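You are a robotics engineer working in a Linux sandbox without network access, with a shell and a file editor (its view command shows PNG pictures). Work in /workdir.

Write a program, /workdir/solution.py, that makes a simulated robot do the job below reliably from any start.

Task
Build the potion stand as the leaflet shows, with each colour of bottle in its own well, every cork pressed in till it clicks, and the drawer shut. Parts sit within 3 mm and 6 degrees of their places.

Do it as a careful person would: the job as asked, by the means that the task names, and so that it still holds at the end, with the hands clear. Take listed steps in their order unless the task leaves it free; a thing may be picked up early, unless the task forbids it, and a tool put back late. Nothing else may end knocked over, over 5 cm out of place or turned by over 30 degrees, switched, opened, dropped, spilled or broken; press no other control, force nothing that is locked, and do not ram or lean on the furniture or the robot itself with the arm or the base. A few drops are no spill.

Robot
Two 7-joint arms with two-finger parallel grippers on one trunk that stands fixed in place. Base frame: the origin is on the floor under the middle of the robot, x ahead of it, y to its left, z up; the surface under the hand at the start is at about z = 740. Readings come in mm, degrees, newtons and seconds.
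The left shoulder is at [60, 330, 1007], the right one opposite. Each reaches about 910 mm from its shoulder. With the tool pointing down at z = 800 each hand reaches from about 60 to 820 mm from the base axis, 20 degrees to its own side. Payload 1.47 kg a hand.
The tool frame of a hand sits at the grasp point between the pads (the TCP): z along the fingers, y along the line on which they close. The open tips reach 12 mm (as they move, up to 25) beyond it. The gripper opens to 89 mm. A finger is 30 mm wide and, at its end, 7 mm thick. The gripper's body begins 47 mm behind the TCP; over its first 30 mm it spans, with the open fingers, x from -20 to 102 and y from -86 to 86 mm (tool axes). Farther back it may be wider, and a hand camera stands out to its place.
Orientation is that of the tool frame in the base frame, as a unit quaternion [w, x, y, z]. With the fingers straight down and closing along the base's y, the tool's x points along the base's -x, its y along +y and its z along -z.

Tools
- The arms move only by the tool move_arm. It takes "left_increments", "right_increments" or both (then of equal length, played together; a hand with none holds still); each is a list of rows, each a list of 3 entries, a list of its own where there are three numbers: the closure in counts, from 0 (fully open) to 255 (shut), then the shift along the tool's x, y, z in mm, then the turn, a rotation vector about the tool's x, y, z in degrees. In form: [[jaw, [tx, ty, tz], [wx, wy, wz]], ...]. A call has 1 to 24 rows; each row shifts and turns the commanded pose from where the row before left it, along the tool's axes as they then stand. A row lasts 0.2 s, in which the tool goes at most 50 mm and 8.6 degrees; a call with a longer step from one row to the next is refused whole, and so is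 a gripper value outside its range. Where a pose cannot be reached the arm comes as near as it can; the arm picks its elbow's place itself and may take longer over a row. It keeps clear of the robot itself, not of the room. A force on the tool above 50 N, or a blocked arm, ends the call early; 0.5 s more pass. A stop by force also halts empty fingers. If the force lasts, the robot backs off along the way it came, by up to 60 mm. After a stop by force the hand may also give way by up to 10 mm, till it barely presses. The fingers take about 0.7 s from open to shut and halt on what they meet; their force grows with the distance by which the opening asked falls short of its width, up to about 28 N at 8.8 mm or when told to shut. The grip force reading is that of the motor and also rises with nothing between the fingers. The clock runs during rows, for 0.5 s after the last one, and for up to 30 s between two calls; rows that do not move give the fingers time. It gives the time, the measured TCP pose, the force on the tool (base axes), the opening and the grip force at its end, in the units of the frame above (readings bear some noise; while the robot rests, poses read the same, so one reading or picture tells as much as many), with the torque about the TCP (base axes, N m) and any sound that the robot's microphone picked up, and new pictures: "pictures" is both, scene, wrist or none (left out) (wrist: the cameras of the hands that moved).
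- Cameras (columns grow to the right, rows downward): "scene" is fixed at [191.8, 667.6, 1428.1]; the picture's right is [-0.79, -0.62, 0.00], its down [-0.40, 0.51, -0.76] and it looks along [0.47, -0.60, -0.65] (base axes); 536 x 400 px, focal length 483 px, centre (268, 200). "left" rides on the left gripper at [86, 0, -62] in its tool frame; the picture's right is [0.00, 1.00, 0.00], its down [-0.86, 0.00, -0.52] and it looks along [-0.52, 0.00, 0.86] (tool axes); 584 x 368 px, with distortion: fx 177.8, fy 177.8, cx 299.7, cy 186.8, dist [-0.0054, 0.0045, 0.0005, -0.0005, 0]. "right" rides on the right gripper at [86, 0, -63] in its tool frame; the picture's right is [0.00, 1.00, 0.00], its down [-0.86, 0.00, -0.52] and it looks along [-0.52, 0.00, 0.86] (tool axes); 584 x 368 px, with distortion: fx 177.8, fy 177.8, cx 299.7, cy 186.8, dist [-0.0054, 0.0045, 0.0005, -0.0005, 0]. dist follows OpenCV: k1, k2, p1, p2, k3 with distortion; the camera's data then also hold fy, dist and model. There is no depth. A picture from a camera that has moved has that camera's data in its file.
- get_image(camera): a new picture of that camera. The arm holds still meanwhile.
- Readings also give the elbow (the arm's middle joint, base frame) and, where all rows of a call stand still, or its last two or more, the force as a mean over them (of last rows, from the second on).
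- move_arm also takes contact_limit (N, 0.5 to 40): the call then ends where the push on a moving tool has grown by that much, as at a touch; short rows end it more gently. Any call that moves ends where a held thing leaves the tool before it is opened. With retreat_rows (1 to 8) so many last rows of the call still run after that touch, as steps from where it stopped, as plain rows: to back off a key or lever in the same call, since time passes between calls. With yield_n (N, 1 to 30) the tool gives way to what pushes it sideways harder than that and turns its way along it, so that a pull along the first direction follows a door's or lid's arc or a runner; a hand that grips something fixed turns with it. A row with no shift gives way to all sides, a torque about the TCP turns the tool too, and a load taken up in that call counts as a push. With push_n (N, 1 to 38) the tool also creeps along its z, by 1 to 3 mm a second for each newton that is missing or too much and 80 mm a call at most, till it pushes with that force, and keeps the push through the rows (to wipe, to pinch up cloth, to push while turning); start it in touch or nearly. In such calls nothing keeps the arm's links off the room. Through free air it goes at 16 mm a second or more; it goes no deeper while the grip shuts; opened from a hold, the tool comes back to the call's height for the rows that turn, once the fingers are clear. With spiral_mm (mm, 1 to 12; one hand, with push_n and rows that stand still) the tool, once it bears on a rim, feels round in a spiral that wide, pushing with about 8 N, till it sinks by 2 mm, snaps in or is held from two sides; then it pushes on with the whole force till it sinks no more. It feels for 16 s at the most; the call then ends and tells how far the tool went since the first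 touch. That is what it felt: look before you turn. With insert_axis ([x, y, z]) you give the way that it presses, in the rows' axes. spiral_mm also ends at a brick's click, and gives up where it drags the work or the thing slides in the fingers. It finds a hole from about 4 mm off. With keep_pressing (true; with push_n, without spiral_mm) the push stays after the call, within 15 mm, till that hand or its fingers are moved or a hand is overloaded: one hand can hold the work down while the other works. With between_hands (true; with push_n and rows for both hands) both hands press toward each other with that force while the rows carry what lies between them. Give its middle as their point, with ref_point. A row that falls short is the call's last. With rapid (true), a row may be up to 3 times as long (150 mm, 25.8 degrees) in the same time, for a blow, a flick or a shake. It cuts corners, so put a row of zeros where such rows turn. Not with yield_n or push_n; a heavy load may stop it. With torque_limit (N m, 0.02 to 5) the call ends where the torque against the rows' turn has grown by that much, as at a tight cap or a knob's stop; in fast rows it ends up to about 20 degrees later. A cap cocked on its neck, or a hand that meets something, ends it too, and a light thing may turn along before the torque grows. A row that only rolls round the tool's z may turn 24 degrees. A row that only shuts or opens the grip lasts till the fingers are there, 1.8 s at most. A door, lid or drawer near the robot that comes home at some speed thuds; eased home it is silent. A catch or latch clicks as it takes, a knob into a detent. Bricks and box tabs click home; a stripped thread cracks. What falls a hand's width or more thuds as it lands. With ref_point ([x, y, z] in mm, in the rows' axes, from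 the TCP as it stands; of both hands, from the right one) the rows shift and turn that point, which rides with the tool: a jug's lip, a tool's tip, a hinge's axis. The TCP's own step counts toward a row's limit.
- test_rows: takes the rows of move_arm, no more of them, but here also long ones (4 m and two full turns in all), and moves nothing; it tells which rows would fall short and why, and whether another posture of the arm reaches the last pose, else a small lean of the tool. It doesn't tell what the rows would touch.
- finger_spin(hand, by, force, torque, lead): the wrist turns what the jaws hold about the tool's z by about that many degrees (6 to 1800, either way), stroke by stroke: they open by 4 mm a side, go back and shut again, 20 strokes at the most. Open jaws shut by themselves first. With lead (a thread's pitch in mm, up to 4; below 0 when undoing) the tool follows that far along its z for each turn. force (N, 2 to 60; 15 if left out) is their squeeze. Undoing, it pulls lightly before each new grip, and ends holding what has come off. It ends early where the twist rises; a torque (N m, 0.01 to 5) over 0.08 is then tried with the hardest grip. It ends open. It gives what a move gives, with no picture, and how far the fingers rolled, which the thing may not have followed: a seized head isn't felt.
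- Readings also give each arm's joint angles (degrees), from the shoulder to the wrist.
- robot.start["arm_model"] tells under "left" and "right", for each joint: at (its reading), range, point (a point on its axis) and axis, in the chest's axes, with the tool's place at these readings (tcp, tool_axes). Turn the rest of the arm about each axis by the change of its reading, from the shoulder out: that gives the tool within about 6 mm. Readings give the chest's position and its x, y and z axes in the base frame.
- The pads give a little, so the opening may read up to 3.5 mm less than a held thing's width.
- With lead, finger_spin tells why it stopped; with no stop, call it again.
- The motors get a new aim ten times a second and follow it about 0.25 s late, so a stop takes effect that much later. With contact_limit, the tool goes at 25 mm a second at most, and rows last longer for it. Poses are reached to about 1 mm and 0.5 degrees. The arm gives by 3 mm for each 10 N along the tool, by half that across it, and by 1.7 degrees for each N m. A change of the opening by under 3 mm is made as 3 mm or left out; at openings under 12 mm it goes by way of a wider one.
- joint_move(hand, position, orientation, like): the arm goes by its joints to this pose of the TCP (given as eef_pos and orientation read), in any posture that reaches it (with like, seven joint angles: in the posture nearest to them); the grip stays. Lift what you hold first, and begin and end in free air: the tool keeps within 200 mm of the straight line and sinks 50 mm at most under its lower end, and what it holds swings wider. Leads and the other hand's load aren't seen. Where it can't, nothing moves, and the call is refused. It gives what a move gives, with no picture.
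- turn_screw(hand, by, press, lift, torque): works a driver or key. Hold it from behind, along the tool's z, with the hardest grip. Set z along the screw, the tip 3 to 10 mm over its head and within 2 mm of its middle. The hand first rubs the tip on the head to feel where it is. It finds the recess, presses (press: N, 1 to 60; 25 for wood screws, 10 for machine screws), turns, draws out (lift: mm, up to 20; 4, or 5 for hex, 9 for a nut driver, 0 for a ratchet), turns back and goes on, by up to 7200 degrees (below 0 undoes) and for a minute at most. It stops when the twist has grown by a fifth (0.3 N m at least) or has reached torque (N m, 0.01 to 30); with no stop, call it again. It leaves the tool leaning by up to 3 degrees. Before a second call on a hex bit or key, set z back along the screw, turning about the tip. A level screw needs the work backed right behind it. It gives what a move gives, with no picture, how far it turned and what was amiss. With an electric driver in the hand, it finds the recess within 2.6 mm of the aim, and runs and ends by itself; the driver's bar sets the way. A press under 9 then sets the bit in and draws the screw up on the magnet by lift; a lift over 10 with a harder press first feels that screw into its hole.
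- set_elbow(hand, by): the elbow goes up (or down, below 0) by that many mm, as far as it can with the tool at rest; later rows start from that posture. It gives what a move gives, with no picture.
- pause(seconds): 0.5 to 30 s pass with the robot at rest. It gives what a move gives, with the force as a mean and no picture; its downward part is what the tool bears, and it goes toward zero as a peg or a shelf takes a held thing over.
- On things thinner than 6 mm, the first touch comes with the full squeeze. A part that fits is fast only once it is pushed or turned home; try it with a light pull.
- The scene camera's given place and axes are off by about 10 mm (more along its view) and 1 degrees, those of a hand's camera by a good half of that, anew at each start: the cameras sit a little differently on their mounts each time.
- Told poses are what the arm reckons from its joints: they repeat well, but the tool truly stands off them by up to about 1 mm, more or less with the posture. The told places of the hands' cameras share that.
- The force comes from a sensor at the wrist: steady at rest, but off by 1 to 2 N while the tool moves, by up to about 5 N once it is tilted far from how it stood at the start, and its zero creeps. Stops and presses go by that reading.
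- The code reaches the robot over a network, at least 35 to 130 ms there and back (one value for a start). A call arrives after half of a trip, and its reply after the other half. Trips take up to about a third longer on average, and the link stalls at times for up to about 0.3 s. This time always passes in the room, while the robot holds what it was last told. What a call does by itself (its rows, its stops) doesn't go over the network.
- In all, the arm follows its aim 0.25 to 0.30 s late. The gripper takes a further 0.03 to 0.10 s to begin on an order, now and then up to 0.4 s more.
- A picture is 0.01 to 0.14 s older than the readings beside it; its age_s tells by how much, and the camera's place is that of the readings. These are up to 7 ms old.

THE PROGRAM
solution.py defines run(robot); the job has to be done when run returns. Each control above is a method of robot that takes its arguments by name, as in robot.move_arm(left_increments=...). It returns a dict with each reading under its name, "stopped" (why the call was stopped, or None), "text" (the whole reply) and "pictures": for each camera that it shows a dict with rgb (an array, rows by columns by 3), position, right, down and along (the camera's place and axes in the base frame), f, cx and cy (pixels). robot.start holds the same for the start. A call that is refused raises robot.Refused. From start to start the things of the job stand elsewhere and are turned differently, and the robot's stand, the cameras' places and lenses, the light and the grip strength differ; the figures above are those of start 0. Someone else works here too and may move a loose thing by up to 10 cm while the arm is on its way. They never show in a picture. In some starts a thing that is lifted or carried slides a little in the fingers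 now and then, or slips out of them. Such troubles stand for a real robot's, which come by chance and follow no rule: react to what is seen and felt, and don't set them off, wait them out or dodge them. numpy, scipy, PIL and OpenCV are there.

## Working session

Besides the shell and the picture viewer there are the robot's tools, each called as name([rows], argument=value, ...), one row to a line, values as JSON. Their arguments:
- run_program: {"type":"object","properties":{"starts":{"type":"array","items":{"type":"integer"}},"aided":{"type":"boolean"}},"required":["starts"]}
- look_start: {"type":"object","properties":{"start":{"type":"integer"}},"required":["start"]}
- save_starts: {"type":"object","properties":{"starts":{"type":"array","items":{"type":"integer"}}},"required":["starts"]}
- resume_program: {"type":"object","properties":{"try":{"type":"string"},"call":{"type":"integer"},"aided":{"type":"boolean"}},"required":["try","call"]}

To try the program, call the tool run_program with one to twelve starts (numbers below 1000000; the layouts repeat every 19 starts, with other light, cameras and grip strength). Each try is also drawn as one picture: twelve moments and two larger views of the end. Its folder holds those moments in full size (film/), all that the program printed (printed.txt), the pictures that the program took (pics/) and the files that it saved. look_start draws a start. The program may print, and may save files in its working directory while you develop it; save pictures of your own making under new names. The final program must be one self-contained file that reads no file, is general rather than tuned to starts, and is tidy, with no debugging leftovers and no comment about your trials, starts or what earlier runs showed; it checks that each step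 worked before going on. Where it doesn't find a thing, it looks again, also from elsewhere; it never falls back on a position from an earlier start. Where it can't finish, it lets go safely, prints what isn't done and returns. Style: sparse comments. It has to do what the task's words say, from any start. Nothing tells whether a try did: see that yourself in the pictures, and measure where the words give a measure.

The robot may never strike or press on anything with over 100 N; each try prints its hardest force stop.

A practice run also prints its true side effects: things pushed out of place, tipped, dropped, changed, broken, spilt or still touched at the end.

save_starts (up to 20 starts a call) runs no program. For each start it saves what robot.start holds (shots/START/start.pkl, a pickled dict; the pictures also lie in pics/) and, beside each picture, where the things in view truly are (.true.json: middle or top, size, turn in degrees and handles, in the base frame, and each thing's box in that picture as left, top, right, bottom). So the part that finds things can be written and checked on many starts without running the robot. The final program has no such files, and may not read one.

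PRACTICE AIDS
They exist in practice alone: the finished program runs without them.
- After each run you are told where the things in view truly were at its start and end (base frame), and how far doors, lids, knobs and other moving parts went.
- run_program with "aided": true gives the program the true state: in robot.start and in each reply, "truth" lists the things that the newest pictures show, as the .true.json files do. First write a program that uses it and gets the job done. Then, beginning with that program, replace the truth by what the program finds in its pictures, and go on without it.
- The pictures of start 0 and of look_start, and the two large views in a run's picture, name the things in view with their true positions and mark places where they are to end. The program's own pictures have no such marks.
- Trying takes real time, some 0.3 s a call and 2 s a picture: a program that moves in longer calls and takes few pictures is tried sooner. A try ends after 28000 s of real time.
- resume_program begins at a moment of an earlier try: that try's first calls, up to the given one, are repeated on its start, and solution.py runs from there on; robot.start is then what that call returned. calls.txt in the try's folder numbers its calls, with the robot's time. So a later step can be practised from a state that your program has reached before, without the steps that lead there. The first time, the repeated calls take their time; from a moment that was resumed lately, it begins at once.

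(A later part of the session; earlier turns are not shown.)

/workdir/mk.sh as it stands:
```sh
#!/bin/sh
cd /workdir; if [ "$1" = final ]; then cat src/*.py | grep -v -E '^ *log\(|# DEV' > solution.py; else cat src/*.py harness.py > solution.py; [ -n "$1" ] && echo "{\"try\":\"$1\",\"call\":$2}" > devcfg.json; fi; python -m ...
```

```bash
cd /workdir && ./mk.sh final && awk 'length>120' solution.py; python unused.py; wc solution.py; sed -n 1,520p solution.py
```

```text
undefined set()
  2248  14612 115817 solution.py
from contextlib import suppress
from functools import cache, cached_property
from itertools import islice, product

import cv2
import numpy as np
from scipy.spatial.transform import Rotation


# ---------------------------------------------------------------- frames

UP = np.array([0.0, 0.0, 1.0])


def turn(axis, degrees):
    v = np.eye(3)["xyz".index(axis)] if isinstance(axis, str) else np.asarray(axis, float)
    return Rotation.from_rotvec(v * np.radians(degrees)).as_matrix()


def frame(p=(0, 0, 0), R=None):
    T = np.eye(4)
    T[:3, 3] = p
    if R is not None:
        T[:3, :3] = R
    return T


def shift(x=0.0, y=0.0, z=0.0):
    return frame((x, y, z))


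def moved(T, by):
    return frame(by) @ T


def spin(axis, degrees):
    return frame(R=turn(axis, degrees))


def inv(T):
    return frame(-T[:3, :3].T @ T[:3, 3], T[:3, :3].T)


def carry(T, P):
    return np.asarray(P, float) @ T[:3, :3].T + T[:3, 3]


def twist(x):
    return frame(x[:3], Rotation.from_rotvec(np.radians(x[3:6])).as_matrix())


def untwist(T):
    return np.r_[T[:3, 3], np.degrees(Rotation.from_matrix(T[:3, :3]).as_rotvec())]


def gap(A, B):
    d = untwist(inv(A) @ B)
    return np.linalg.norm(d[:3]), np.linalg.norm(d[3:])


def blend(A, B, t):
    return A @ twist(untwist(inv(A) @ B) * t)


def unit(v):
    v = np.asarray(v, float)
    return v / np.maximum(np.linalg.norm(v, axis=-1, keepdims=True), 1e-9)


def yaw_of(T):
    return np.degrees(np.arctan2(T[1, 0], T[0, 0]))


def aim(heading=0.0, pitch=0.0, roll=0.0):
    """Tool pointing down, its camera looking along heading, the fingers swung forward by pitch."""
    return spin("z", heading) @ spin("y", -pitch) @ spin("x", roll) @ np.diag([-1.0, 1, -1, 1])


# ---------------------------------------------------------------- arm kinematics

class Chain:
    def __init__(self, start, side):
        m = start["arm_model"][side]
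        chest = frame(start["chest position"], np.array(start["chest axes"]).T)
        self.zero = np.array(m["at"])
        self.low, self.high = np.array(m["range"]).T
        self.points = carry(chest, m["point"])
        self.axes = unit(np.array(m["axis"]) @ chest[:3, :3].T)
        self.tool = chest @ frame(m["tcp"], Rotation.from_matrix(np.array(m["tool_axes"]).T).as_matrix())
        self.cross = [np.cross(np.eye(3), a) for a in self.axes]

    def forward(self, q):
        """Tool poses, joint points and joint axes for rows of joint angles."""
        angle = np.radians(np.atleast_2d(q) - self.zero)[..., None, None]
        R, p = np.eye(3)[None], np.zeros((len(angle), 3))
        points, axes = np.empty((2, len(angle), 7, 3))
        for j, K in enumerate(self.cross):
            points[:, j], axes[:, j] = R @ self.points[j] + p, R @ self.axes[j]
            R = R @ (np.eye(3) + np.sin(angle[:, j]) * K + (1 - np.cos(angle[:, j])) * (K @ K))
            p = points[:, j] - R @ self.points[j]
        T = np.tile(np.eye(4), (len(angle), 1, 1))
        T[:, :3, :3], T[:, :3, 3] = R @ self.tool[:3, :3], R @ self.tool[:3, 3] + p
        return T, points, axes

    def solve(self, goal, q, rounds=40, upright=0.0, margin=6.0):
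        """Damped least squares from the seeds q; upright draws the elbow to the top."""
        q = np.array(np.atleast_2d(q), float)
        goal = np.broadcast_to(goal, (len(q), 4, 4))
        low, high = self.low + margin, self.high - margin
        for k in range(rounds + 1):
            T, points, axes = self.forward(q)
            spun = Rotation.from_matrix(goal[:, :3, :3] @ T[:, :3, :3].transpose(0, 2, 1)).as_rotvec()
            e = np.c_[(goal[:, :3, 3] - T[:, :3, 3]) / 300, spun]
            miss = np.linalg.norm(e, axis=1)
            if k == rounds or (not upright and miss.max() < 1e-3):
                return q, miss < 4e-3
            J = np.concatenate([np.cross(axes, T[:, None, :3, 3] - points) / 300, axes], 2)
            e *= np.minimum(1, 0.5 / np.maximum(miss, 1e-9))[:, None]
            want = np.zeros_like(q)
            if k < rounds - 6:
                want[:, 2] = -upright * np.radians(q[:, 2])
            for _ in range(2):
                rest = e - np.einsum("nji,nj->ni", J, want)
                normal = J.transpose(0, 2, 1) @ J + (1e-4 + 0.02 * np.minimum(miss, 0.5))[:, None, None] * np.eye(6)
                step = want + (J @ np.linalg.solve(normal, rest[..., None]))[..., 0]
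                stuck = ((q <= low) & (step < 0)) | ((q >= high) & (step > 0))
                if not stuck.any():
                    break
                J, want = J * ~stuck[..., None], want * ~stuck
            q = np.clip(q + np.degrees(step), low, high)

    def postures(self, goal):
        """Joint angles that reach goal, the most natural first."""
        d = goal[:3, 3] - 200 * goal[:3, 2] - self.points[0]
        bearing = np.degrees(np.arctan2(d[1], d[0])) * self.axes[0, 2]
        seeds = [[bearing, 5, 0, 100, j5, j6, j7] for j7 in (-150, -50, 50, 150)
                 for j5, j6 in ((0, 80), (70, 70), (-70, 70), (0, -40))]
        q, ok = self.solve(goal, seeds, upright=0.5)
        q = q[ok]
        q = q[np.argsort(self.strain(q))]
        keep = [i for i in range(len(q)) if i == 0 or np.abs(q[:i] - q[i]).max(1).min() > 15]
        return q[keep]

    def strain(self, q):
        q = np.atleast_2d(q)
        near_limit = np.maximum(0, 20 - np.minimum(q - self.low, self.high - q)).sum(1)
        straight = np.maximum(0, 35 - q[:, 3]) + np.maximum(0, 20 - np.abs(q[:, 5]))
        return np.abs(q[:, 2]) / 30 + np.abs(q[:, 4]) / 120 + (near_limit + straight) / 15


# ---------------------------------------------------------------- solids

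def box(x, y, z, T=np.eye(4)):
    """One oriented box as rows: three axes, the centre, the half sizes."""
    low, high = np.sort([x, y, z], axis=1).T
    return placed(np.vstack([np.eye(3), (low + high) / 2, (high - low) / 2])[None], T)


def placed(boxes, T):
    out = boxes.copy()
    out[:, :4] = boxes[:, :4] @ T[:3, :3].T
    out[:, 3] += T[:3, 3]
    return out


def grown(boxes, by):
    out = boxes.copy()
    out[:, 4] = np.maximum(out[:, 4] + by, 0.05)
    return out


def joined(*boxes):
    return np.concatenate([np.zeros((0, 5, 3)), *boxes])


def drum(r, z, T=np.eye(4)):
    return joined(*[box((-r, r), (-0.41 * r, 0.41 * r), z, T @ spin("z", a)) for a in (0, 45, 90, 135)])


def corners(boxes):
    signs = np.array(list(product((-1, 1), repeat=3)))
    return (boxes[:, None, 3] + (signs * boxes[:, None, 4]) @ boxes[:, :3]).reshape(-1, 3)


def first_hit(origin, rays, boxes):
    """How far along each ray, in ray lengths, it enters the nearest box."""
    if not len(boxes):
        return np.full(len(rays), np.inf)
    if len(rays) > 2000:
        return np.concatenate([first_hit(origin, rays[i:i + 2000], boxes) for i in range(0, len(rays), 2000)])
    o = np.einsum("mij,mj->im", boxes[:, :3], origin - boxes[:, 3])
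    near, far = 0.0, np.inf
    for k in range(3):
        d = 1 / (rays @ boxes[:, k].T + 1e-12)
        middle, half = -o[k] * d, boxes[:, 4, k] * np.abs(d)
        near, far = np.maximum(near, middle - half), np.minimum(far, middle + half)
    return np.where(near < far, near, np.inf).min(1)


def point_gaps(P, boxes):
    axes = boxes[:, :3].transpose(1, 0, 2)
    d = np.abs(P @ axes.transpose(0, 2, 1) - (axes * boxes[:, 3]).sum(2)[:, None]) - boxes[:, 4].T[:, None]
    return np.sqrt((np.maximum(d, 0) ** 2).sum(0)) + np.minimum(d.max(0), 0)


def box_gap(A, B, enough=30.0):
    """The least distance between two sets of boxes along their separating axes."""
    i, j = np.nonzero(point_gaps(A[:, 3], B) - np.linalg.norm(A[:, 4], axis=1)[:, None] < enough)
    a, b = A[i], B[j]
    R = np.einsum("nik,njk->ijn", a[:, :3], b[:, :3], order="C")
    t = np.einsum("nik,nk->in", a[:, :3], b[:, 3] - a[:, 3], order="C")[:, None]
    S, p, q, u, v = np.abs(R), a[:, 4].T[:, None], b[:, 4].T, [1, 2, 0], [2, 0, 1]
    faces = np.maximum(np.abs(t[:, 0]) - p[:, 0] - (S * q).sum(1), np.abs((t * R).sum(0)) - q - (S * p).sum(0))
    skew = np.abs(t[v] * R[u] - t[u] * R[v]) - p[u] * S[v] - p[v] * S[u] - q[u] * S[:, v] - q[v] * S[:, u]
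    skew = np.where(S < 0.99999, skew / np.sqrt(np.maximum(1 - R * R, 1e-9)), -np.inf)
    return np.maximum(faces.max(0), skew.max((0, 1))).min(initial=enough)


def rectangle(x, y):
    return [(x[0], y[0]), (x[1], y[0]), (x[1], y[1]), (x[0], y[1])]


def circle(x, y, r, n=24):
    return [(x + r * np.cos(a), y + r * np.sin(a)) for a in np.arange(n) * 2 * np.pi / n]


class Shape:
    """Edge samples for the cameras, and boxes for occlusion and clearance.

    A sample holds a point, its step along the edge and the normals of the two faces that meet there.
    Its style: drawn as an outline only; brighter than what lies behind; first face brighter than the second.
    """

    def __init__(self, *boxes):
        self.samples, self.styles, self.boxes = np.zeros((0, 4, 3)), np.zeros((0, 3)), joined(*boxes)

    def edge(self, a, b, n1, n2, style=(0, 0, 0), T=np.eye(4), pitch=3.0):
        a, b = np.asarray(a, float), np.asarray(b, float)
        n = max(1, int(np.linalg.norm(b - a) / pitch + 0.3))
        rows = np.array([[a + (b - a) * (i + 0.5) / n, (b - a) / n, n1, n2] for i in range(n)]) @ T[:3, :3].T
        rows[:, 0] += T[:3, 3]
        self.samples = np.concatenate([self.samples, rows])
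        self.styles = np.concatenate([self.styles, np.tile(style, (n, 1))])

    def rim(self, outline, z, up=1, style=(0, 0, 0), T=np.eye(4)):
        """A loop of edges round a face; anticlockwise for a solid, clockwise for a hole. With no up it is painted."""
        for a, b in zip(outline, outline[1:] + outline[:1]):
            wall = unit((b[1] - a[1], a[0] - b[0], 0))
            self.edge((*a, z), (*b, z), (0, 0, up) if up else wall, wall, style, T)

    def prism(self, outline, z, style=(0, 0, 0), T=np.eye(4)):
        self.rim(outline, z[0], -1, style, T)
        self.rim(outline, z[1], 1, style, T)
        for a, b, c in zip(outline[-1:] + outline[:-1], outline, outline[1:] + outline[:1]):
            n1, n2 = unit((b[1] - a[1], a[0] - b[0], 0)), unit((c[1] - b[1], b[0] - c[0], 0))
            if np.cross(n1, n2)[2] > 0.5:
                self.edge((*b, z[0]), (*b, z[1]), n1, n2, (0, style[1], 0), T)

    def lathe(self, profile, marks=(), T=np.eye(4), n=24):
        """A solid of revolution from (radius, height) pairs; marks are painted rings."""
        profile = np.array(profile, float)
        slope = np.diff(profile, axis=0)
        normals = unit(np.c_[slope[:, 1], -slope[:, 0]])
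        half = np.pi / n

        def at(rz, a):
            return rz[0] * np.cos(a), rz[0] * np.sin(a), rz[1]

        for a in np.arange(n) * 2 * half:
            for p, q, m in zip(profile, profile[1:], normals):
                if abs(m[0]) > 0.3:
                    self.edge(at(p, a), at(q, a), at(m, a - half), at(m, a + half), (1, 0, 0), T)
            rings = list(zip(profile[1:], normals, normals[1:])) + [(p, (1, 0), (1, 0)) for p in marks]
            for p, m1, m2 in rings:
                smooth = 0.7 < np.dot(m1, m2) < 1
                chord = (p[0] / np.cos(half), p[1])
                self.edge(at(chord, a - half), at(chord, a + half), at(m1, a), at(m2, a), (smooth, 0, 0), T)


def compound(parts):
    """One rigid shape out of (shape, pose) pairs."""
    s = Shape(*[placed(shape.boxes, T) for shape, T in parts])
    s.samples = np.concatenate([shape.samples @ T[:3, :3].T + np.outer((1, 0, 0, 0), T[:3, 3]) for shape, T in parts])
    s.styles = np.concatenate([shape.styles for shape, _ in parts])
    return s


# ---------------------------------------------------------------- pictures

class Unknown:
    """A small rigid motion to be estimated, with the spread expected of it."""

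    def __init__(self, spread):
        self.x, self.spread = np.zeros(6), np.array(spread, float)


class Lens:
    """A camera at a place: what it would show, without a picture."""

    def __init__(self, picture, told, mount, blockers, wobble=(0.6, 0.12)):
        self.told, self.mount, self.blockers = told, mount, blockers
        self.wobble = Unknown(np.repeat(wobble, 3))
        self.focal = np.array([picture["f"], picture.get("fy", picture["f"])])
        self.centre = np.array([picture["cx"], picture["cy"]])
        self.dist = np.array(picture.get("dist", np.zeros(5)), float)
        self.size = np.array(picture["rgb"].shape[1::-1])

    @property
    def pose(self):
        return self.told @ twist(self.mount.x) @ twist(self.wobble.x)

    def pixels(self, C):
        """Pixels of points given in the camera's frame."""
        z = np.maximum(C[..., 2], 1.0)
        x, y = np.clip(C[..., 0] / z, -2.5, 2.5), np.clip(C[..., 1] / z, -2.5, 2.5)
        k1, k2, p1, p2, k3 = self.dist
        r = x * x + y * y
        g = 1 + r * (k1 + r * (k2 + r * k3))
        bent = [x * g + 2 * p1 * x * y + p2 * (r + 2 * x * x), y * g + p1 * (r + 2 * y * y) + 2 * p2 * x * y]
        return np.stack(bent, -1) * self.focal + self.centre

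    def project(self, P):
        return self.pixels(carry(inv(self.pose), P))

    def rays(self, uv):
        """Rays of unit depth through pixels, in the base frame."""
        K = np.array([[self.focal[0], 0, self.centre[0]], [0, self.focal[1], self.centre[1]], [0, 0, 1]])
        xy = cv2.undistortPoints(np.float64(uv).reshape(-1, 1, 2), K, self.dist)[:, 0]
        return np.c_[xy, np.ones(len(xy))] @ self.pose[:3, :3].T

    def shows(self, P, boxes=joined(), border=3):
        T = self.pose
        C = carry(inv(T), P)
        uv = self.pixels(C)
        ok = (C[:, 2] > 20) & (uv > border).all(1) & (uv < self.size - 1 - border).all(1)
        ok[ok] = first_hit(T[:3, 3], P[ok] - T[:3, 3], joined(self.blockers, boxes)) > 1
        return ok

    def outline(self, shape, T, others=joined(), most=None):
        """The edges of a shape that this view shows: points, pixels, normals, brighter side, lengths.

        A normal is one pixel long, or 0.6 mm where that is more: the shapes are no truer than that."""
        eye = self.pose[:3, 3]
        sight = unit(carry(inv(T), eye) - shape.samples[:, 0])
        first, second = np.einsum("nki,ni->kn", shape.samples[:, 2:], sight) > 0
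        pick = np.nonzero((first ^ second) | (first & (shape.styles[:, 0] == 0)))[0]
        if most and len(pick) > most:
            pick = pick[np.linspace(0, len(pick) - 1, most).astype(int)]
        boxes = joined(placed(grown(shape.boxes, -0.5), T), others)
        pick = pick[self.shows(carry(T, shape.samples[pick, 0]), boxes)]
        P, step, n1, n2 = (shape.samples[pick] @ T[:3, :3].T).transpose(1, 0, 2)
        P = P + T[:3, 3]
        across = unit(np.cross(step, P - eye))
        uv, along, aside = self.project(np.array([P, P + step * 0.1, P + across * 0.1]))
        along = (along - uv) * 10
        normal = unit(along[:, ::-1] * (1, -1))
        scale = 10 * ((aside - uv) * normal).sum(1, keepdims=True)
        across, normal = across * np.sign(scale), normal * np.clip(0.6 * np.abs(scale), 1, 4)
        brighter = np.where((first ^ second)[pick], -shape.styles[pick, 1] * np.sign((across * (n1 + n2)).sum(1)),
                            shape.styles[pick, 2] * np.sign((across * (n1 - n2)).sum(1)))
        return P, uv, normal, brighter, np.minimum(np.linalg.norm(along, axis=1) / 3, 1)


def camera_pose(picture):
    axes = np.array([picture[k] for k in ("right", "down", "along")]).T
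    return frame(picture["position"], Rotation.from_matrix(axes).as_matrix())


class View(Lens):
    def __init__(self, picture, mount, blockers, wobble=(0.6, 0.12)):
        super().__init__(picture, camera_pose(picture), mount, blockers, wobble)
        rgb = np.float32(picture["rgb"])
        self.image = cv2.GaussianBlur(rgb, (0, 0), 0.6)
        grain = np.median(np.abs(self.image - cv2.GaussianBlur(rgb, (0, 0), 1.5)))
        self.faint = 1.0 + 2.5 * grain

    def edges(self, uv, normal, brighter, reach):
        """Offsets along the normals to the nearest clear edges, and their strengths from 0 to 1."""
        s = np.arange(-np.ceil(reach) - 1, np.ceil(reach) + 1.1, 0.5)
        line = uv[:, None] + normal[:, None] * s[:, None]
        along = (normal[:, ::-1] * (1, -1))[:, None]
        profile = sum(cv2.remap(self.image, np.float32(line + k * along), None, cv2.INTER_CUBIC,
                                borderMode=cv2.BORDER_REPLICATE) for k in (-0.8, 0, 0.8)) / 3
        slope = profile[:, 2:] - profile[:, :-2]
        g = np.linalg.norm(slope, axis=2) * (slope.sum(2) * brighter[:, None] >= 0)
        left, middle, right, s = g[:, :-2], g[:, 1:-1], g[:, 2:], s[2:-2]
        peak = (middle >= left) & (middle > right)
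        merit = peak * np.sqrt(np.maximum(middle - self.faint, 0)) * np.exp(-(s / reach) ** 2)
        best = np.arange(len(uv)), merit.argmax(1)
        a, b, c = left[best], middle[best], right[best]
        offset = s[best[1]] + np.clip(0.25 * (a - c) / np.minimum(a - 2 * b + c, -1e-6), -0.3, 0.3)
        return offset, (merit[best] > 0) * np.clip((b / self.faint - 1) / 2, 0, 1)

    @cached_property
    def nearness(self):
        """For eight directions, how near each pixel is to an edge of that direction."""
        image = cv2.GaussianBlur(self.image, (0, 0), 0.6)
        gx, gy = (cv2.Sobel(image, cv2.CV_32F, *d, scale=1 / 8) for d in ((1, 0), (0, 1)))
        xx, yy, xy = (gx * gx).sum(2), (gy * gy).sum(2), (gx * gy).sum(2)
        g, angle = np.sqrt(np.hypot(xx - yy, 2 * xy)), np.arctan2(2 * xy, xx - yy) / 2
        v, u = np.float32(np.indices(g.shape))
        ridge = np.all([g >= cv2.remap(g, u + k * np.cos(angle), v + k * np.sin(angle), cv2.INTER_LINEAR)
                        for k in (-1, 1)], 0)
        g = ridge * np.maximum(g - 0.7 * self.faint, 0)
        g = g / (g + 0.5 * self.faint + 0.02 * image.mean(2))
        maps = np.float32([g * np.clip((np.abs(np.cos(angle - a)) - 0.85) / 0.11, 0, 1)
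                           for a in np.arange(8) * np.pi / 8])
        for k in range(4):
            kernel = cv2.getStructuringElement(cv2.MORPH_RECT if k % 2 else cv2.MORPH_CROSS, (3, 3))
            maps = np.maximum(maps, [cv2.dilate(m, kernel) * (4 - k) / (5 - k) for m in maps])
        return np.float16(cv2.GaussianBlur(np.vstack(maps - 0.4 * maps.mean(0)), (0, 0), 0.6)).reshape(maps.shape)

    def match(self, P, normal, weight):
        """Edge scores of many placings P[k] of the same outline."""
        u, v = np.clip(np.rint(self.project(P)), 0, self.size - 1).astype(int).transpose(2, 0, 1)
        direction = np.rint(np.arctan2(normal[:, 1], normal[:, 0]) * 8 / np.pi).astype(int) % 8
        return self.nearness[direction, v, u] @ weight


# ---------------------------------------------------------------- fitting shapes to pictures

class Fit(Unknown):
    """A shape near a pose; spread holds in the anchor's frame. Only the listed views count, if any."""

    def __init__(self, shape, pose, spread, anchor=None, views=None):
        super().__init__(spread)
        self.shape, self.guess, self.views = shape, pose, views
        self.anchor = frame(pose[:3, 3]) if anchor is None else anchor
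        self.support = self.seen = 0.0

    @property
    def pose(self):
        return self.anchor @ twist(self.x) @ inv(self.anchor) @ self.guess

    def boxes(self):
        return placed(grown(self.shape.boxes, 0.6), self.pose)

    def scatter(self, views, others=joined(), rounds=5, count=300):
        """Random search for the start of the fit."""
        rng = np.random.default_rng(0)
        width = self.spread.copy()
        for _ in range(rounds):
            X = self.x + rng.normal(size=(count, 6)) * width * (np.arange(count) > 0)[:, None]
            R = self.anchor[:3, :3] @ Rotation.from_rotvec(np.radians(X[:, 3:])).as_matrix()
            score, total = -0.004 * ((X / self.spread) ** 2).sum(1), 1e-9
            matches = np.zeros(count)
            for view in self.views or views:
                P, _, normal, _, weight = view.outline(self.shape, self.pose, others, 250)
                P = carry(inv(self.anchor @ twist(self.x)), P)
                matches += view.match(P @ R.transpose(0, 2, 1) + carry(self.anchor, X[:, None, :3]), normal, weight)
                total += weight.sum()
            elite = X[np.argsort(-score - matches / total)[:count // 15]]
            self.x, width = elite[0], 0.75 * elite.std(0) + 0.2 * width


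class Problem:
    """Fits seen in views. Unknown are the fits, the wobble of views that aren't steady and, if asked, the mounts."""

    def __init__(self, views, fits, others=joined(), mounts=False, steady=False):
        self.views, self.fits, self.others = views, fits, others
        cameras = [v.wobble for v in views if not steady] + [v.mount for v in views if mounts]
        self.unknowns = list(dict.fromkeys(fits + cameras))
        self.columns = {u: slice(6 * i, 6 * i + 6) for i, u in enumerate(self.unknowns)}
        self.prior = np.concatenate([u.spread for u in self.unknowns]) ** -2.0

    def equations(self):
        for view, (i, fit) in product(self.views, enumerate(self.fits)):
            if fit.views and view not in fit.views:
                continue
            around = joined(self.others, *[f.boxes() for f in self.fits if f is not fit])
            P, uv, normal, brighter, length = view.outline(fit.shape, fit.pose, around)
            if not len(P):
                continue
            pull = (((view.project(P + 0.1 * np.eye(3)[:, None]) - uv) * normal).sum(2) / (normal ** 2).sum(1)).T * 10
            J = np.zeros((len(P), len(self.prior)))
            for unknown, T, sign in ((fit, fit.anchor @ twist(fit.x), 1), (view.wobble, view.pose, -1),
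                                     (view.mount, view.pose, -1)):
                if unknown in self.columns:
                    lever = np.radians(np.cross(P - T[:3, 3], pull))
                    J[:, self.columns[unknown]] = sign * np.c_[pull @ T[:3, :3], lever @ T[:3, :3]]
            yield view, (uv, normal, brighter), J, length, np.full(len(P), i)

    def solve(self, reaches=(3, 2, 1.5, 1.2)):
        """Robust least squares on the edges. Each fit learns how much of it was seen, and how well it agrees."""
        for reach in reaches:
            rows = [(*view.edges(*marks, reach), *rest) for view, marks, *rest in self.equations()]
            if not rows:
                return
            offset, strength, J, length, owner = map(np.concatenate, zip(*rows))
            x = np.concatenate([u.x for u in self.unknowns])
            step = np.zeros(len(x))
            for scale in (1.0, 0.6, 0.4, 0.35):
                weight = 4 * strength * length / (1 + ((offset - J @ step) / (scale * reach)) ** 2) ** 2
                normal = J.T @ (J * weight[:, None]) + np.diag(self.prior)
                step = np.linalg.solve(normal, J.T @ (weight * offset) - self.prior * x)
            for u in self.unknowns:
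                u.x = u.x + step[self.columns[u]]
        agree = np.minimum(2 * strength, 1) * np.exp(-((offset - J @ step) / 0.8) ** 2)
        for i, fit in enumerate(self.fits):
            fit.seen = length[owner == i].sum()
            fit.support = (agree * length)[owner == i].sum() / (fit.seen + 2)

    def doubt(self, joints, weights):
        """How uncertain the views leave the first fit's place, at the worst of these (point, other fit) pairs."""
        normal = np.diag(self.prior) + sum(J.T @ (J * length[:, None]) for _, _, J, length, _ in self.equations())
        covariance, worst = np.linalg.inv(normal), 0.0
        for p, other in joints:
            A = np.zeros((3, len(normal)))
            for fit, sign in (self.fits[0], 1), (other, -1):
                R, lever = fit.anchor[:3, :3], p - fit.anchor[:3, 3]
                A[:, self.columns[fit]] = sign * np.c_[R, np.radians(np.cross(R.T, lever)).T]
            worst = max(worst, np.diag(A @ covariance @ A.T) @ weights)
        return np.sqrt(worst)


# ---------------------------------------------------------------- the kit and the gripper, in mm
# Each part's frame is upright as in the finished stand: x to the back, y to the left.

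XZ = frame(R=[[1, 0, 0], [0, 0, -1], [0, 1, 0]])
YZ = frame(R=[[0, 0, 1], [1, 0, 0], [0, 1, 0]])
```

```bash
cd /workdir && sed -n 521,1080p solution.py
```

```text
HOLE = (0, 1, 1)
TABLE_HEIGHT = 740.0
MAT_THICKNESS = 6.0
MAT_SPAN = (-200, 320), (-360, 360)
BASE_THICKNESS = 13.6


def span(middle, half):
    return middle - half, middle + half


def make_board():
    """The mat with the leaflet and the holders; the origin is on the mat, under the base's place."""
    leaflet = shift(122.2, 0, 5.3) @ spin("y", 30)
    s = Shape(box((0, 4), span(0, 210), (-3, 296), leaflet), box((122, 300), span(0, 210), (0, 4)))
    s.rim(rectangle((-198.6, 318.5), span(0, 358.7)), 0)
    s.rim(rectangle(span(0, 210), (0, 294))[::-1], 0, -1, T=leaflet @ YZ)
    for y in (-135, 135):
        s.prism(rectangle(span(30, 56.2), span(y, 9.2)), (0, 19.5))
        s.boxes = joined(s.boxes, box(span(30, 56.2), span(y, 9.2), (0, 19.5)))
    for x, y in ((-145, 80), (-145, 140), (-152, 245), (-145, 300), (-90, 290)):
        s.rim(rectangle(span(x, 11), span(y, 11)), 6, 1, HOLE)
        s.rim(rectangle(span(x, 5), span(y, 5))[::-1], 6, 1, HOLE)
        walls = [box((5, 11), span(0, 11), (0, 6), shift(x, y) @ spin("z", a)) for a in range(0, 360, 90)]
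        s.boxes = joined(s.boxes, *walls)
    for k in (-1, 1):
        rails = [box(span(x, 25), span(45 * k - 260, 5), (0, 13)) for x in (-145, -70)]
        s.boxes = joined(s.boxes, *rails, box(span(80, 8), span(36 * k - 255, 7), (0, 10)))
    return s


def make_base():
    s = Shape(box(span(0, 60), span(0, 85), (-BASE_THICKNESS, 0)), box((-3.5, 1), span(0, 50), (0, 8)))
    s.prism(rectangle(span(0, 60), span(0, 85)), (-13.3, 0), (0, -1, 0))
    for y, x in product((-62, 62), (span(-30, 7.35), span(32, 13.3))):
        s.rim(rectangle(x, span(y, 3.3))[::-1], 0, 1, HOLE)
    return s


def make_side():
    blocks = [((-50, 50), (0, 34)), ((-37, -23), (-7.5, 5)), ((19, 45), (-7.5, 5)), ((-35, -21), (0, 46)),
              ((-6, 50), (0, 74)), ((7, 21), (0, 86)), ((35, 50), (0, 148)), ((35, 41), (0, 160)),
              ((44, 50), (0, 160))]
    s = Shape(*[box(x, (-3, 3), z) for x, z in blocks])
    s.prism([(-49.8, 0), (-36.9, 0), (-36.9, -7.5), (-23.1, -7.5), (-23.1, 0), (19, 0), (19, -7.5), (45, -7.5),
             (45, 0), (49.8, 0), (49.8, 159.9), (44.4, 159.9), (44.4, 147.8), (40.6, 147.8), (40.6, 159.9),
             (35.2, 159.9), (35.2, 73.8), (20.8, 73.8), (20.8, 85.8), (7.2, 85.8), (7.2, 73.8), (-5.7, 73.8),
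             (-5.7, 33.7), (-21.2, 33.7), (-21.2, 45.8), (-34.8, 45.8), (-34.8, 33.7), (-49.8, 33.7)],
            (-2.85, 2.85), T=XZ)
    return s


def make_shelf(wells):
    s = Shape(box(span(0, 19), span(0, 75), (0, 10)))
    s.prism(rectangle(span(0, 19.1), span(0, 75)), (0.6, 10), (0, 0, 1))
    for y in (-62, 62):
        s.rim(rectangle(span(0, 7.2), span(y, 3.15))[::-1], 10, 1, HOLE)
    for y in wells:
        s.rim(circle(0, y, 12.42)[::-1], 10, 1, HOLE)
    return s


def make_sign():
    blocks = [((-75, 75), (10, 26)), ((-58, 58), (0, 26)), ((-75, -66), (0, 26)), ((66, 75), (0, 26)),
              ((-34, 34), (0, 34.5)), ((-14, 14), (0, 39.5))]
    s = Shape(*[box((-1.5, 1.5), y, z) for y, z in blocks])
    notches = [p for y in (-62, 62) for p in ((y - 3.4, 0), (y - 3.4, 9.9), (y + 3.4, 9.9), (y + 3.4, 0))]
    arch = [(y, np.sqrt(108 ** 2 - y * y) - 67.8) for y in np.linspace(53.6, -53.6, 13)]
    s.prism([(-74.9, 0), *notches, (74.9, 0), (74.9, 26), *arch, (-74.9, 26)], (-1.5, 1.5), T=YZ)
    return s


def make_drawer():
    x, y, z, knob = span(0, 23), span(0, 58.3), (0, 32), shift(-23, 0, 16.2) @ spin("y", -90)
    walls = [b for k in (-1, 1) for b in (box(span(21 * k, 2), y, z), box(x, span(56.3 * k, 2), z))]
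    s = Shape(box(x, y, (0, 3)), *walls, drum(5.7, (5.6, 13.7), knob))
    s.prism(rectangle(span(0, 22.9), span(0, 58.15)), (0, 31.7))
    s.rim(rectangle(span(0, 22.9), span(0, 58.15)), 4.2, 0)
    s.rim(rectangle(span(0, 19.05), span(0, 54.3))[::-1], 31.7, 1, (0, 0, 1))
    s.lathe([(0, 5.6), (6.15, 5.6), (6.15, 13.7), (0, 13.7)], T=knob, n=16)
    return s


def make_bottle():
    s = Shape(drum(11.2, (0, 28)), drum(9.3, (0, 32)), drum(7.1, (0, 45.5)))
    s.lathe([(0, 0.6), (11.6, 0.6), (11.6, 26.9), (10.85, 30.1), (7.6, 34.7), (7.6, 45.5), (4.75, 45.5),
             (4.75, 45.4)], [(11.6, 16.2), (11.6, 21.7)])
    return s


def make_cork():
    s = Shape(drum(7.0, (0, 12.6)), drum(4.4, (-8.2, 1)))
    s.lathe([(0, -8.2), (3.5, -8.2), (4.6, -6.7), (4.6, 0), (7.3, 0), (7.3, 12.5), (0, 12.5)])
    return s


BOARD, BASE, SIDE, SIGN = make_board(), make_base(), make_side(), make_sign()
DRAWER, BOTTLE, CORK = make_drawer(), make_bottle(), make_cork()
LOWER_SHELF, UPPER_SHELF = make_shelf((-36, 0, 36)), make_shelf((-20, 20))
ROUND, SHELVES = (BOTTLE, CORK), (LOWER_SHELF, UPPER_SHELF)


def tip_reach(opening):
    return np.sqrt(55 ** 2 - (opening / 2 - 9) ** 2) - 30.04


def finger_edges(opening):
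    s = Shape()
    for k in (-1, 1):
        T = shift(0, k * opening / 2, tip_reach(opening)) @ np.diag([1.0, k, 1, 1])
        dark = (1, -1, 0)
        s.edge((15.15, 2.5, -2.03), (15.15, 5, -2.03), (1, 0, 0), (0, 0, 1), dark, T, 0.6)
        if opening > 30:
            s.edge((-15.3, 0.23, -38), (-15.3, 0.23, -5), (0, -1, 0), (-1, 0, 0), dark, T)
            s.edge((-10, 0.18, -1.07), (10, 0.18, -1.07), (0, -1, 0), (0, 0, 1), dark, T)
        else:
            s.edge((7.94, 9, -11.9), (7.94, 11.5, -11.9), (1, 0, 0), (0, 0, 1), dark, T, 0.6)
        if opening < 60:
            s.edge((17.75, 6.02, -12), (17.75, 6.02, -4), (1, 0, 0), (0, 1, 0), dark, T, 2)
            s.edge((10.66, 12.5, -36), (10.66, 12.5, -18), (1, 0, 0), (0, 1, 0), dark, T, 2)
    return s


@cache
def finger_boxes(opening, narrowest=None):
    """The fingers and their links, swept from one opening to a narrower one."""
    narrowest = opening if narrowest is None else narrowest
    a, b = narrowest / 2, opening / 2
    near, far = sorted((tip_reach(opening), tip_reach(narrowest)))
    return joined(*[box(span(0, x), (k * inner, k * outer), (near - back, far - front)) for k in (-1, 1)
                    for x, inner, outer, back, front in ((15.3, a, b + 7, 45, 0), (11, a, b + 13, 45, 12),
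                                                         (19, a, b + 27, 65, 38), (19, a, min(b + 52, 86), 100, 56))])


PALM = joined(box(span(0, 29), span(0, 52), (-95, -42)), box(span(0, 38), span(0, 46), (-185, -95)))
WRIST = joined(PALM, box(span(0, 40), span(0, 40), (-290, -185)), box((-58, -30), span(0, 16), (-117, -78)),
               box((70, 111), span(0, 17), (-97, -55)), box((35, 85), span(0, 12), (-122, -85)))


# ---------------------------------------------------------------- the hands

class Trouble(Exception):
    """A step didn't work; it may be tried again."""


class Hand:
    def __init__(self, robot, side):
        self.robot, self.side, self.chain = robot, side, Chain(robot.start, side)
        self.mount = Unknown([7, 7, 7, 0.7, 0.7, 0.7])
        self.jaw, self.load, self.grip, self.width, self.seats = 0, None, None, 0.0, True
        self.white, self.failures, self.clicks = None, [], 0
        self.read(robot.start)
        self.aimed, self.picture = self.pose, robot.start["pictures"][side]
        self.camera = inv(self.pose) @ camera_pose(self.picture)
        x, y, z = self.chain.points[0]
        self.body = joined(box(span(x, 72), span(y, 72), (0, z + 70)), drum(150, (0, z + 150), shift(x, -y)),
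                           box((-300, 30), span(0, 80), (0, z + 800)))

    def read(self, reply):
        w, x, y, z = reply[self.side + "_orientation"]
        self.pose = frame(reply[self.side + "_eef_pos"], Rotation.from_quat([x, y, z, w]).as_matrix())
        self.q = np.array(reply[self.side + "_joint angles"], float)
        self.force = np.array(reply[self.side + "_wrist_force"], float)
        self.opening = reply[self.side + "_opening"]
        self.stopped = reply["stopped"]
        self.clicks += any(line.startswith("heard") and ("snap" in line or "click" in line)
                           for line in reply["text"].splitlines())
        if self.load:
            self.load.pose = self.pose @ self.grip
            if self.opening < max(self.width - 4.5, 0.3 * self.width):
                self.slipped()

    def slipped(self):
        """The fingers have given: when they come to rest, they tell if they still hold the part."""
        thing = self.let_go()
        self.call("pause", seconds=1)
        self.aimed, thing.lost = self.pose, self.opening < 0.9
        if thing.lost:
            raise Trouble(f"the {thing.name} slipped out of the {self.side} hand")
        self.take(thing, False)
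        raise Trouble(f"the {thing.name} turned in the {self.side} hand")

    def call(self, tool, **arguments):
        try:
            self.read(getattr(self.robot, tool)(**arguments))
        except self.robot.Refused as refusal:
            raise Trouble(f"{tool} was refused: {refusal}") from None

    def take(self, thing, seats):
        self.load, self.grip, self.width, self.seats = thing, inv(self.pose) @ thing.pose, self.opening, seats

    def failed_near(self, pose):
        return sum(max(gap(pose, T)) < 25 for T in self.failures)

    def let_go(self):
        thing, self.load = self.load, None
        return thing

    def lower(self):
        """Lets the held part go where it first touches something below."""
        self.line(moved(self.aimed, -400 * UP), 4, contact_limit=3)
        self.let_go()
        self.open(self.opening + 10)
        self.line(self.aimed @ shift(z=-45), 10)

    def snapshot(self):
        self.picture = self.robot.get_image(camera=self.side)["pictures"][self.side]
        return self.picture

    def rows(self, steps, **options):
        rows = [[self.jaw, s[:3].tolist(), s[3:].tolist()] for s in steps]
        self.call("move_arm", **{self.side + "_increments": rows}, **options)

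    def line(self, goal, pace=30.0, **options):
        """Straight to a pose; False if something stopped the hand."""
        start = self.aimed
        distance, angle = gap(start, goal)
        n = int(max(distance / pace, angle / 7)) + 1
        poses = [blend(start, goal, i / n) for i in range(n + 1)]
        steps = [untwist(inv(a) @ b) for a, b in zip(poses, poses[1:])]
        for i in range(0, n, 24):
            self.aimed = poses[min(n, i + 24)]
            self.rows(steps[i:i + 24], **options)
            if self.stopped:
                way = goal[:3, 3] - start[:3, 3]
                self.aimed = blend(start, goal, (self.pose[:3, 3] - start[:3, 3]) @ way / (way @ way + 1e-9))
                break
        self.aimed = blend(self.aimed, self.pose, 1 if max(gap(self.aimed, self.pose)) > 4 else 0.2)
        return not self.stopped

    def go(self, goal, pace=30.0, **options):
        if not self.line(goal, pace, **options) or max(gap(self.pose, goal)) > 5:
            raise Trouble(f"the {self.side} hand didn't get to its place ({self.stopped or 'out of reach'})")

    def swing(self, goal, q, halvings=2):
        """By the joints; where the arm finds no way, by halves, and the shortest of them straight."""
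        x, y, z, w = Rotation.from_matrix(goal[:3, :3]).as_quat().tolist()
        try:
            self.read(self.robot.joint_move(hand=self.side, position=goal[:3, 3].tolist(), orientation=[w, x, y, z],
                                            like=q.tolist()))
        except self.robot.Refused:
            if halvings and np.abs(q - self.q).max() > 12:
                middle = (self.q + q) / 2
                self.swing(self.chain.forward(middle)[0][0], middle, halvings - 1)
                self.swing(goal, q, halvings - 1)
            else:
                self.go(goal)
            return
        self.aimed = self.pose if self.stopped else goal
        if self.stopped:
            raise Trouble(f"the {self.side} arm was stopped on its way ({self.stopped})")

    def press(self, way, most):
        """Pushes ever harder along a way, giving to the sides, till a step after a click; then draws back."""
        R, sunk, idle, clicks = self.aimed[:3, :3], np.zeros(3), self.force, self.clicks
        push, aside = 0.0, np.zeros(3)
        for _ in range(20):
            clicked = self.clicks > clicks
            step = way * np.clip((most - push) / 2, 0.6, 3.5) + np.clip(0.2 * aside, -1, 1)
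            self.rows([np.r_[step @ R, 0, 0, 0]])
            push, sunk = (idle - self.force) @ way, sunk + step
            aside = self.force - idle + push * way
            if clicked or self.stopped or push > most - 0.5:
                break
        if not self.stopped:
            self.rows([np.r_[-sunk @ R / 8, 0, 0, 0]] * 8)
        self.aimed = self.pose

    def pinches(self, boxes):
        """Whether both pads bear on these solids, give or take a little to either side."""
        pad = patch(span(0, 14), (tip_reach(self.width) - 40, tip_reach(self.width) - 1), 2)[:, (0, 2, 1)]
        return any(all(point_gaps(carry(self.pose, pad + (0, y, 0)), boxes).min() < 0
                       for y in span(aside, max(0.0, self.width / 2 - 1.8))) for aside in (0, -1.5, 1.5))

    def open(self, opening):
        jaw = int(np.clip(round((88.9 - opening) / 0.3505), 0, 255)) if opening else 255
        if jaw != self.jaw:
            self.jaw = jaw
            self.rows([np.zeros(6)])

    def boxes(self, opening=None, narrowest=None):
        return joined(finger_boxes(self.opening if opening is None else opening, narrowest), grown(WRIST, 3))

    def loaded(self, *poses):
        """The hand with its load; at the given poses also with the load slid down in the fingers."""
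        holds = [self.grip] + [inv(T) @ shift(z=-25) @ T @ self.grip for T in poses] if self.load else []
        return joined(self.boxes(), *[placed(self.load.shape.boxes, hold) for hold in holds])

    def links(self, q):
        """Centres and radii of balls that cover the arm, for rows of joint angles."""
        _, P, axes = self.chain.forward(q)
        balls = [(P[:, 0] + (P[:, 2] - P[:, 0]) * t, 75) for t in (0.4, 0.7, 1)]
        balls += [(P[:, 3] + (P[:, 4] - P[:, 3]) * t, 85 - 25 * t) for t in np.linspace(0, 1, 6)]
        balls += [(P[:, 4] + axes[:, 5] * k, 55) for k in (-45, 45)]
        return np.stack([c for c, _ in balls], 1), np.array([r for _, r in balls])

    def solid(self, q=None):
        """The whole arm as boxes in the base frame."""
        centres, radii = self.links(self.q if q is None else q)
        balls = [box(*[span(v, 0.8 * r) for v in c]) for c, r in zip(centres[0], radii)]
        return joined(placed(self.boxes(), self.pose if q is None else self.chain.forward(q)[0][0]), *balls)

    def own_blockers(self, pose):
        return placed(joined(grown(finger_boxes(self.opening), 1.2), PALM), pose)


# ---------------------------------------------------------------- the work place, and moving about in it

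LIFTS = ((0, 0, 0), (0, 0, 50), (0, 0, 110), (-70, 0, 60), (-40, 0, 180), (-110, 0, 250))


def patch(x, y, step, z=0.0):
    """A level grid of points."""
    lines = [np.linspace(a, b, int((b - a) / step) + 1) for a, b in (x, y)]
    return np.stack(np.meshgrid(*lines, [z], indexing="ij"), -1).reshape(-1, 3)


class Thing:
    """A part; its seat is its pose in the finished stand, where it mates with its hosts over some depth."""

    def __init__(self, name, shape, tint=None, seat=np.eye(4), hosts=(), depth=0.0):
        self.name, self.shape, self.tint = name, shape, tint
        self.seat, self.hosts, self.depth = seat, hosts, depth
        self.pose, self.lost, self.placed, self.done = None, True, False, False
        self.tries = self.moves = 0

    def boxes(self):
        return placed(self.shape.boxes, self.pose)


class World:
    def __init__(self, robot):
        self.robot = robot
        self.left, self.right = self.hands = Hand(robot, "left"), Hand(robot, "right")
        self.board = Thing("board", BOARD)
        self.things, self.doubted = [self.board], []

    def other(self, hand):
        return self.right if hand is self.left else self.left

    def height(self, p):
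        """The height of the mat or the table under a point."""
        x, y, _ = carry(inv(self.board.pose), p)
        (x0, x1), (y0, y1) = MAT_SPAN
        return self.board.pose[2, 3] - (0 if x0 < x < x1 and y0 < y < y1 else MAT_THICKNESS)

    def doubts(self, pose):
        """How often something was thought to be at this place, and then wasn't seen or felt there."""
        return sum(gap(T, pose)[0] < 8 for T in self.doubted)

    def headroom(self):
        """How high something may stand that isn't known of."""
        return max([32] + [np.ptp(corners(t.shape.boxes)[:, 2]) for t in self.things if t.lost and t.pose is not None])

    def solids(self, ignore=()):
        return joined(*[t.boxes() for t in self.things if not t.lost and t not in ignore])

    def nudgeable(self, thing):
        """The loose corks that a bigger thing may have pushed aside in falling."""
        return [t for t in self.things if t.shape is CORK and thing.shape is not CORK and not t.placed and not t.lost]

    def obstacles(self, ignore=()):
        ground = joined(box(*MAT_SPAN, (-50, 0)), box(span(0, 1500), span(0, 1500), (-300, -MAT_THICKNESS)))
        return joined(self.solids(ignore), placed(ground, self.board.pose))

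    @staticmethod
    def clearance(hand, q, boxes, obstacles, poses=None):
        """The least gap between obstacles and an arm that carries these boxes through rows of joint angles."""
        poses = hand.chain.forward(q)[0] if poses is None else poses
        (centres, radii), obstacles = hand.links(q), joined(obstacles, hand.body)
        arm = (point_gaps(centres[:, 4:].reshape(-1, 3), obstacles).min(1).reshape(len(centres), -1) - radii[4:]).min()
        return min(arm - 8, box_gap(joined(*[placed(boxes, T) for T in poses]), obstacles))

    @staticmethod
    def straight(hand, q, start, goal, boxes, obstacles, margin):
        """The joint angles at the end of a straight move, or None if it is blocked or out of reach."""
        distance, angle = gap(start, goal)
        poses = np.array([blend(start, goal, t) for t in np.linspace(0, 1, int(max(distance / 12, angle / 5)) + 2)])
        Q, ok = hand.chain.solve(poses, np.tile(q, (len(poses), 1)), margin=4)
        smooth = ok.all() and np.abs(np.diff(Q, axis=0)).max() < 14 and hand.chain.strain(Q).max() < 6
        return Q[-1] if smooth and World.clearance(hand, Q, boxes, obstacles, poses) >= margin else None

    @staticmethod
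    def swings(hand, q0, q1):
        """A move by the joints, cut into short legs: on a long one the arm picks its own way."""
        Q = np.linspace(q0, q1, int(np.abs(q1 - q0).max() / 50) + 2)[1:]
        return list(zip(hand.chain.forward(Q)[0], Q))

    def roam(self, hand, ends, boxes, obstacles):
        """Joint angles from one end to the other, through two random trees; None if these don't meet."""
        rng = np.random.default_rng(len(hand.failures))
        rooms = np.array([self.clearance(hand, q, boxes, obstacles) - 1 for q in ends])

        def reach(a, b):
            for Q in np.linspace(a, b, 3 * int(np.abs(b - a).max() / 7 + 1) + 1)[1:].reshape(-1, 3, 7):
                wanted = min(18, (rooms + 0.5 * np.abs(Q[:, None] - ends).max(2).min(0)).min())
                if self.clearance(hand, Q, boxes, obstacles) < wanted:
                    break
                a = Q[-1]
            return a

        trees = [[[q]] for q in ends]
        for k in range(300):
            target = ends[0] + rng.random() * (ends[1] - ends[0]) + rng.normal(size=7) * (30, 25, 12, 20, 35, 35, 40)
            target = np.clip(target, hand.chain.low + 12, hand.chain.high - 12)
            for tree in trees[::1 if k % 2 else -1]:
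                branch = min(tree, key=lambda b: np.linalg.norm(b[-1] - target))
                target = reach(branch[-1], target)
                tree.append(branch + [target])
            rest, path = trees[0][-1] + trees[1][-1][::-1], [ends[0]]
            if np.allclose(trees[0][-1][-1], trees[1][-1][-1]):
                while len(rest) > 1:
                    cuts = (i for i in range(len(rest) - 1, 1, -1) if np.allclose(reach(rest[0], rest[i]), rest[i]))
                    rest = rest[next(cuts, 1):]
                    path.append(rest[0])
                return path
        return None

    def route(self, hand, goal, q, roaming=True):
        """Legs to a pose, or None; straight ones have no joint angles."""
        firm, boxes = hand.loaded(), hand.loaded(hand.pose, goal)
        obstacles = joined(self.obstacles([hand.load]), grown(self.other(hand).solid(), 4))
        ends = [(hand.pose, hand.q), (goal, q)]
        margins = [min(4, self.clearance(hand, at, firm, obstacles, [T]) - 0.5) for T, at in ends]
        if margins[1] < -4:
            return None
        if gap(hand.pose, goal)[0] < 150 and np.abs(q - hand.q).max() < 30:
            if self.straight(hand, hand.q, hand.pose, goal, boxes, obstacles, min(margins)) is not None:
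                return [(goal, None)]

        @cache
        def raised(end, lift):
            (T, at), carried = ends[end], boxes if lift[0] else firm
            return self.straight(hand, at, T, moved(T, lift), carried, obstacles, margins[end]) if any(lift) else at

        def legs(a, path, b):
            middle = [leg for p, r in zip(path, path[1:]) for leg in self.swings(hand, p, r)][:-1]
            up, down = [(moved(hand.pose, a), None)] * any(a), [(goal, None)] * any(b)
            return up + middle + [(moved(goal, b), path[-1])] + down

        wary = joined(obstacles, box(span(0, 900), span(0, 900), (-50, self.headroom()), self.board.pose))
        for a, b in sorted(product(LIFTS, LIFTS), key=lambda p: np.abs(p).sum()):
            p, r = raised(0, a), raised(1, b)
            if p is not None and r is not None:
                if self.clearance(hand, np.linspace(p, r, int(np.abs(r - p).max() / 3) + 2), boxes, wary) >= 18:
                    return legs(a, [p, r], b)
        a, b = (LIFTS[bool(self.clearance(hand, at, boxes, wary) < 20 and raised(end, LIFTS[1]) is not None)]
                for end, (_, at) in enumerate(ends))
        stops = np.array([raised(0, a), raised(1, b)])
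        heeded = wary if self.clearance(hand, stops, boxes, wary) > 4 else obstacles
        path = roaming and self.roam(hand, stops, boxes, heeded)
        return legs(a, path, b) if path else None

    def travel(self, hand, goal, q, may_park=True):
        legs = self.route(hand, goal, q, not may_park)
        for movers in ([self.other(hand)], [hand, self.other(hand)]) if may_park else ():
            if legs is None:
                self.park(*movers)
                legs = self.route(hand, goal, q)
        if legs is None:
            raise Trouble(f"no clear way for the {hand.side} hand")
        for pose, at in legs:
            hand.go(pose) if at is None else hand.swing(pose, at)
        if at is not None:
            hand.call("pause", seconds=0.5)

    def make_room(self, hand, q):
        """Parks the other arm if it is near this one at any of these rows of joint angles."""
        other = self.other(hand)
        if self.clearance(hand, np.array(q), hand.loaded(), other.solid()) < 12:
            self.park(other)

    def park(self, *hands):
        """Takes hands to their own sides, out of each other's way, if there is a way."""
        for hand in hands:
            x, y, z = hand.chain.points[0]
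            place = shift(x + 170, y * 1.7, z + 80)
            options = [(place @ aim(a), q) for a in range(0, 360, 45) for q in hand.chain.postures(place @ aim(a))[:1]]
            if gap(hand.pose, place)[0] > 10:
                pose, q = min(options, key=lambda o: hand.chain.strain(o[1]) + np.abs(o[1] - hand.q).max() / 200)
                with suppress(Trouble):
                    self.travel(hand, pose, q, may_park=False)

    def lens(self, hand, pose, other_q=None):
        blockers = joined(hand.own_blockers(pose), self.other(hand).solid(other_q))
        return Lens(hand.picture, pose @ hand.camera, hand.mount, blockers)

    def view(self, hand, picture):
        return View(picture, hand.mount, joined(hand.own_blockers(hand.pose), grown(self.other(hand).solid(), 1)))

    def look(self, hand):
        """A new view from a hand; the mat in it tells what white looks like."""
        view = self.view(hand, hand.snapshot())
        P = carry(self.board.pose, patch((-190, 110), span(0, 350), 20))
        u, v = np.rint(view.project(P[view.shows(P + UP, self.solids())])).astype(int).T
        if hand.white is None or len(u) > 150:
            hand.white = np.median(view.image[v, u] if len(u) > 20 else view.image.reshape(-1, 3), 0)
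        view.white = hand.white
        return view

    def reachable(self, hand, pose, margin=20.0, obstacles=None):
        """Joint angles for an empty hand at a pose, clear of everything; else None."""
        obstacles = self.obstacles() if obstacles is None else obstacles
        if box_gap(placed(hand.boxes(), pose), obstacles) >= margin:
            for q in hand.chain.postures(pose)[:3]:
                if hand.chain.strain(q) < 4 and self.clearance(hand, q, hand.boxes(), obstacles) >= margin:
                    return q
        return None

    @staticmethod
    def viewpoints(hand, point, obstacles, margin):
        """Poses within reach from which a hand's camera has a point in the free part of its picture."""
        poses = [frame(point) @ aim(heading, slope) @ spin("z", roll) @ shift(z=-distance) @ spin("y", aside)
                 @ frame(-hand.camera[:3, 3]) for heading, slope, roll, distance, aside in
                 product(range(0, 360, 24), (35, 55, 72), (0, 90, 180, 270), (140, 185, 250), (0, 22))]
        return [T for T in poses if 280 < np.linalg.norm(carry(T, (0, 0, -279)) - hand.chain.points[0]) < 690
                and T[2, 2] < -0.2 and box_gap(placed(hand.boxes(), T), obstacles, margin) >= margin]

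    def survey(self, points, times=2.0):
        """Yields views from above till each of these points on the table has been seen well enough."""
        low, high = points.min(0), points.max(0)
        places = patch((low[0] - 40, high[0]), (low[1], high[1]), 75, self.board.pose[2, 3])
        options, lowest = [], max(150, self.headroom() + 48)
        for hand, p, height, swung in product(self.hands, places, (lowest, lowest + 65), (-60, 0, 60)):
            x, y, _ = p - hand.chain.points[0]
            pose = frame(p + height * UP) @ aim(np.degrees(np.arctan2(y, x)) + swung, -8)
            across = -p[1] * np.sign(hand.chain.points[0, 1])
            if 280 < np.hypot(x, y) < 720 and across < 110 and box_gap(placed(hand.boxes(), pose), self.solids()) > 20:
                lens = Lens(hand.picture, pose @ hand.camera, hand.mount, hand.own_blockers(pose))
                eye = lens.pose[:3, 3]
                near = np.clip((400 - np.linalg.norm(points - eye, axis=1)) / 160, 0, 1)
                near[near > 0] *= lens.shows(points[near > 0] + 8 * UP, self.solids(), 12)
                options.append((hand, pose, eye, near))
        need, hand = np.full(len(points), times), None

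        def gain(option):
            return np.minimum(option[3], need).mean() * (1 if option[0] is hand else 0.6)

        while options and need.mean() > 0.03 * times:
            options.sort(key=gain)
            if gain(options[-1]) < 0.012:
                break
            mover, pose, eye, near = options.pop()
            q = self.reachable(mover, pose)
            if q is not None:
                if hand not in (None, mover):
                    self.park(hand)
                hand = mover
                with suppress(Trouble):
                    self.travel(hand, pose, q)
                    need = np.maximum(need - near, 0)
                    options = [o for o in options if np.linalg.norm(o[2] - eye) > 70]
                    yield self.look(hand)


# ---------------------------------------------------------------- finding things

FIXED = [1e-3] * 6
BRASS = (0.25, -1.0)
ON_END, OVER, FLAT = spin("y", 90), spin("x", 180), spin("x", 90)
```

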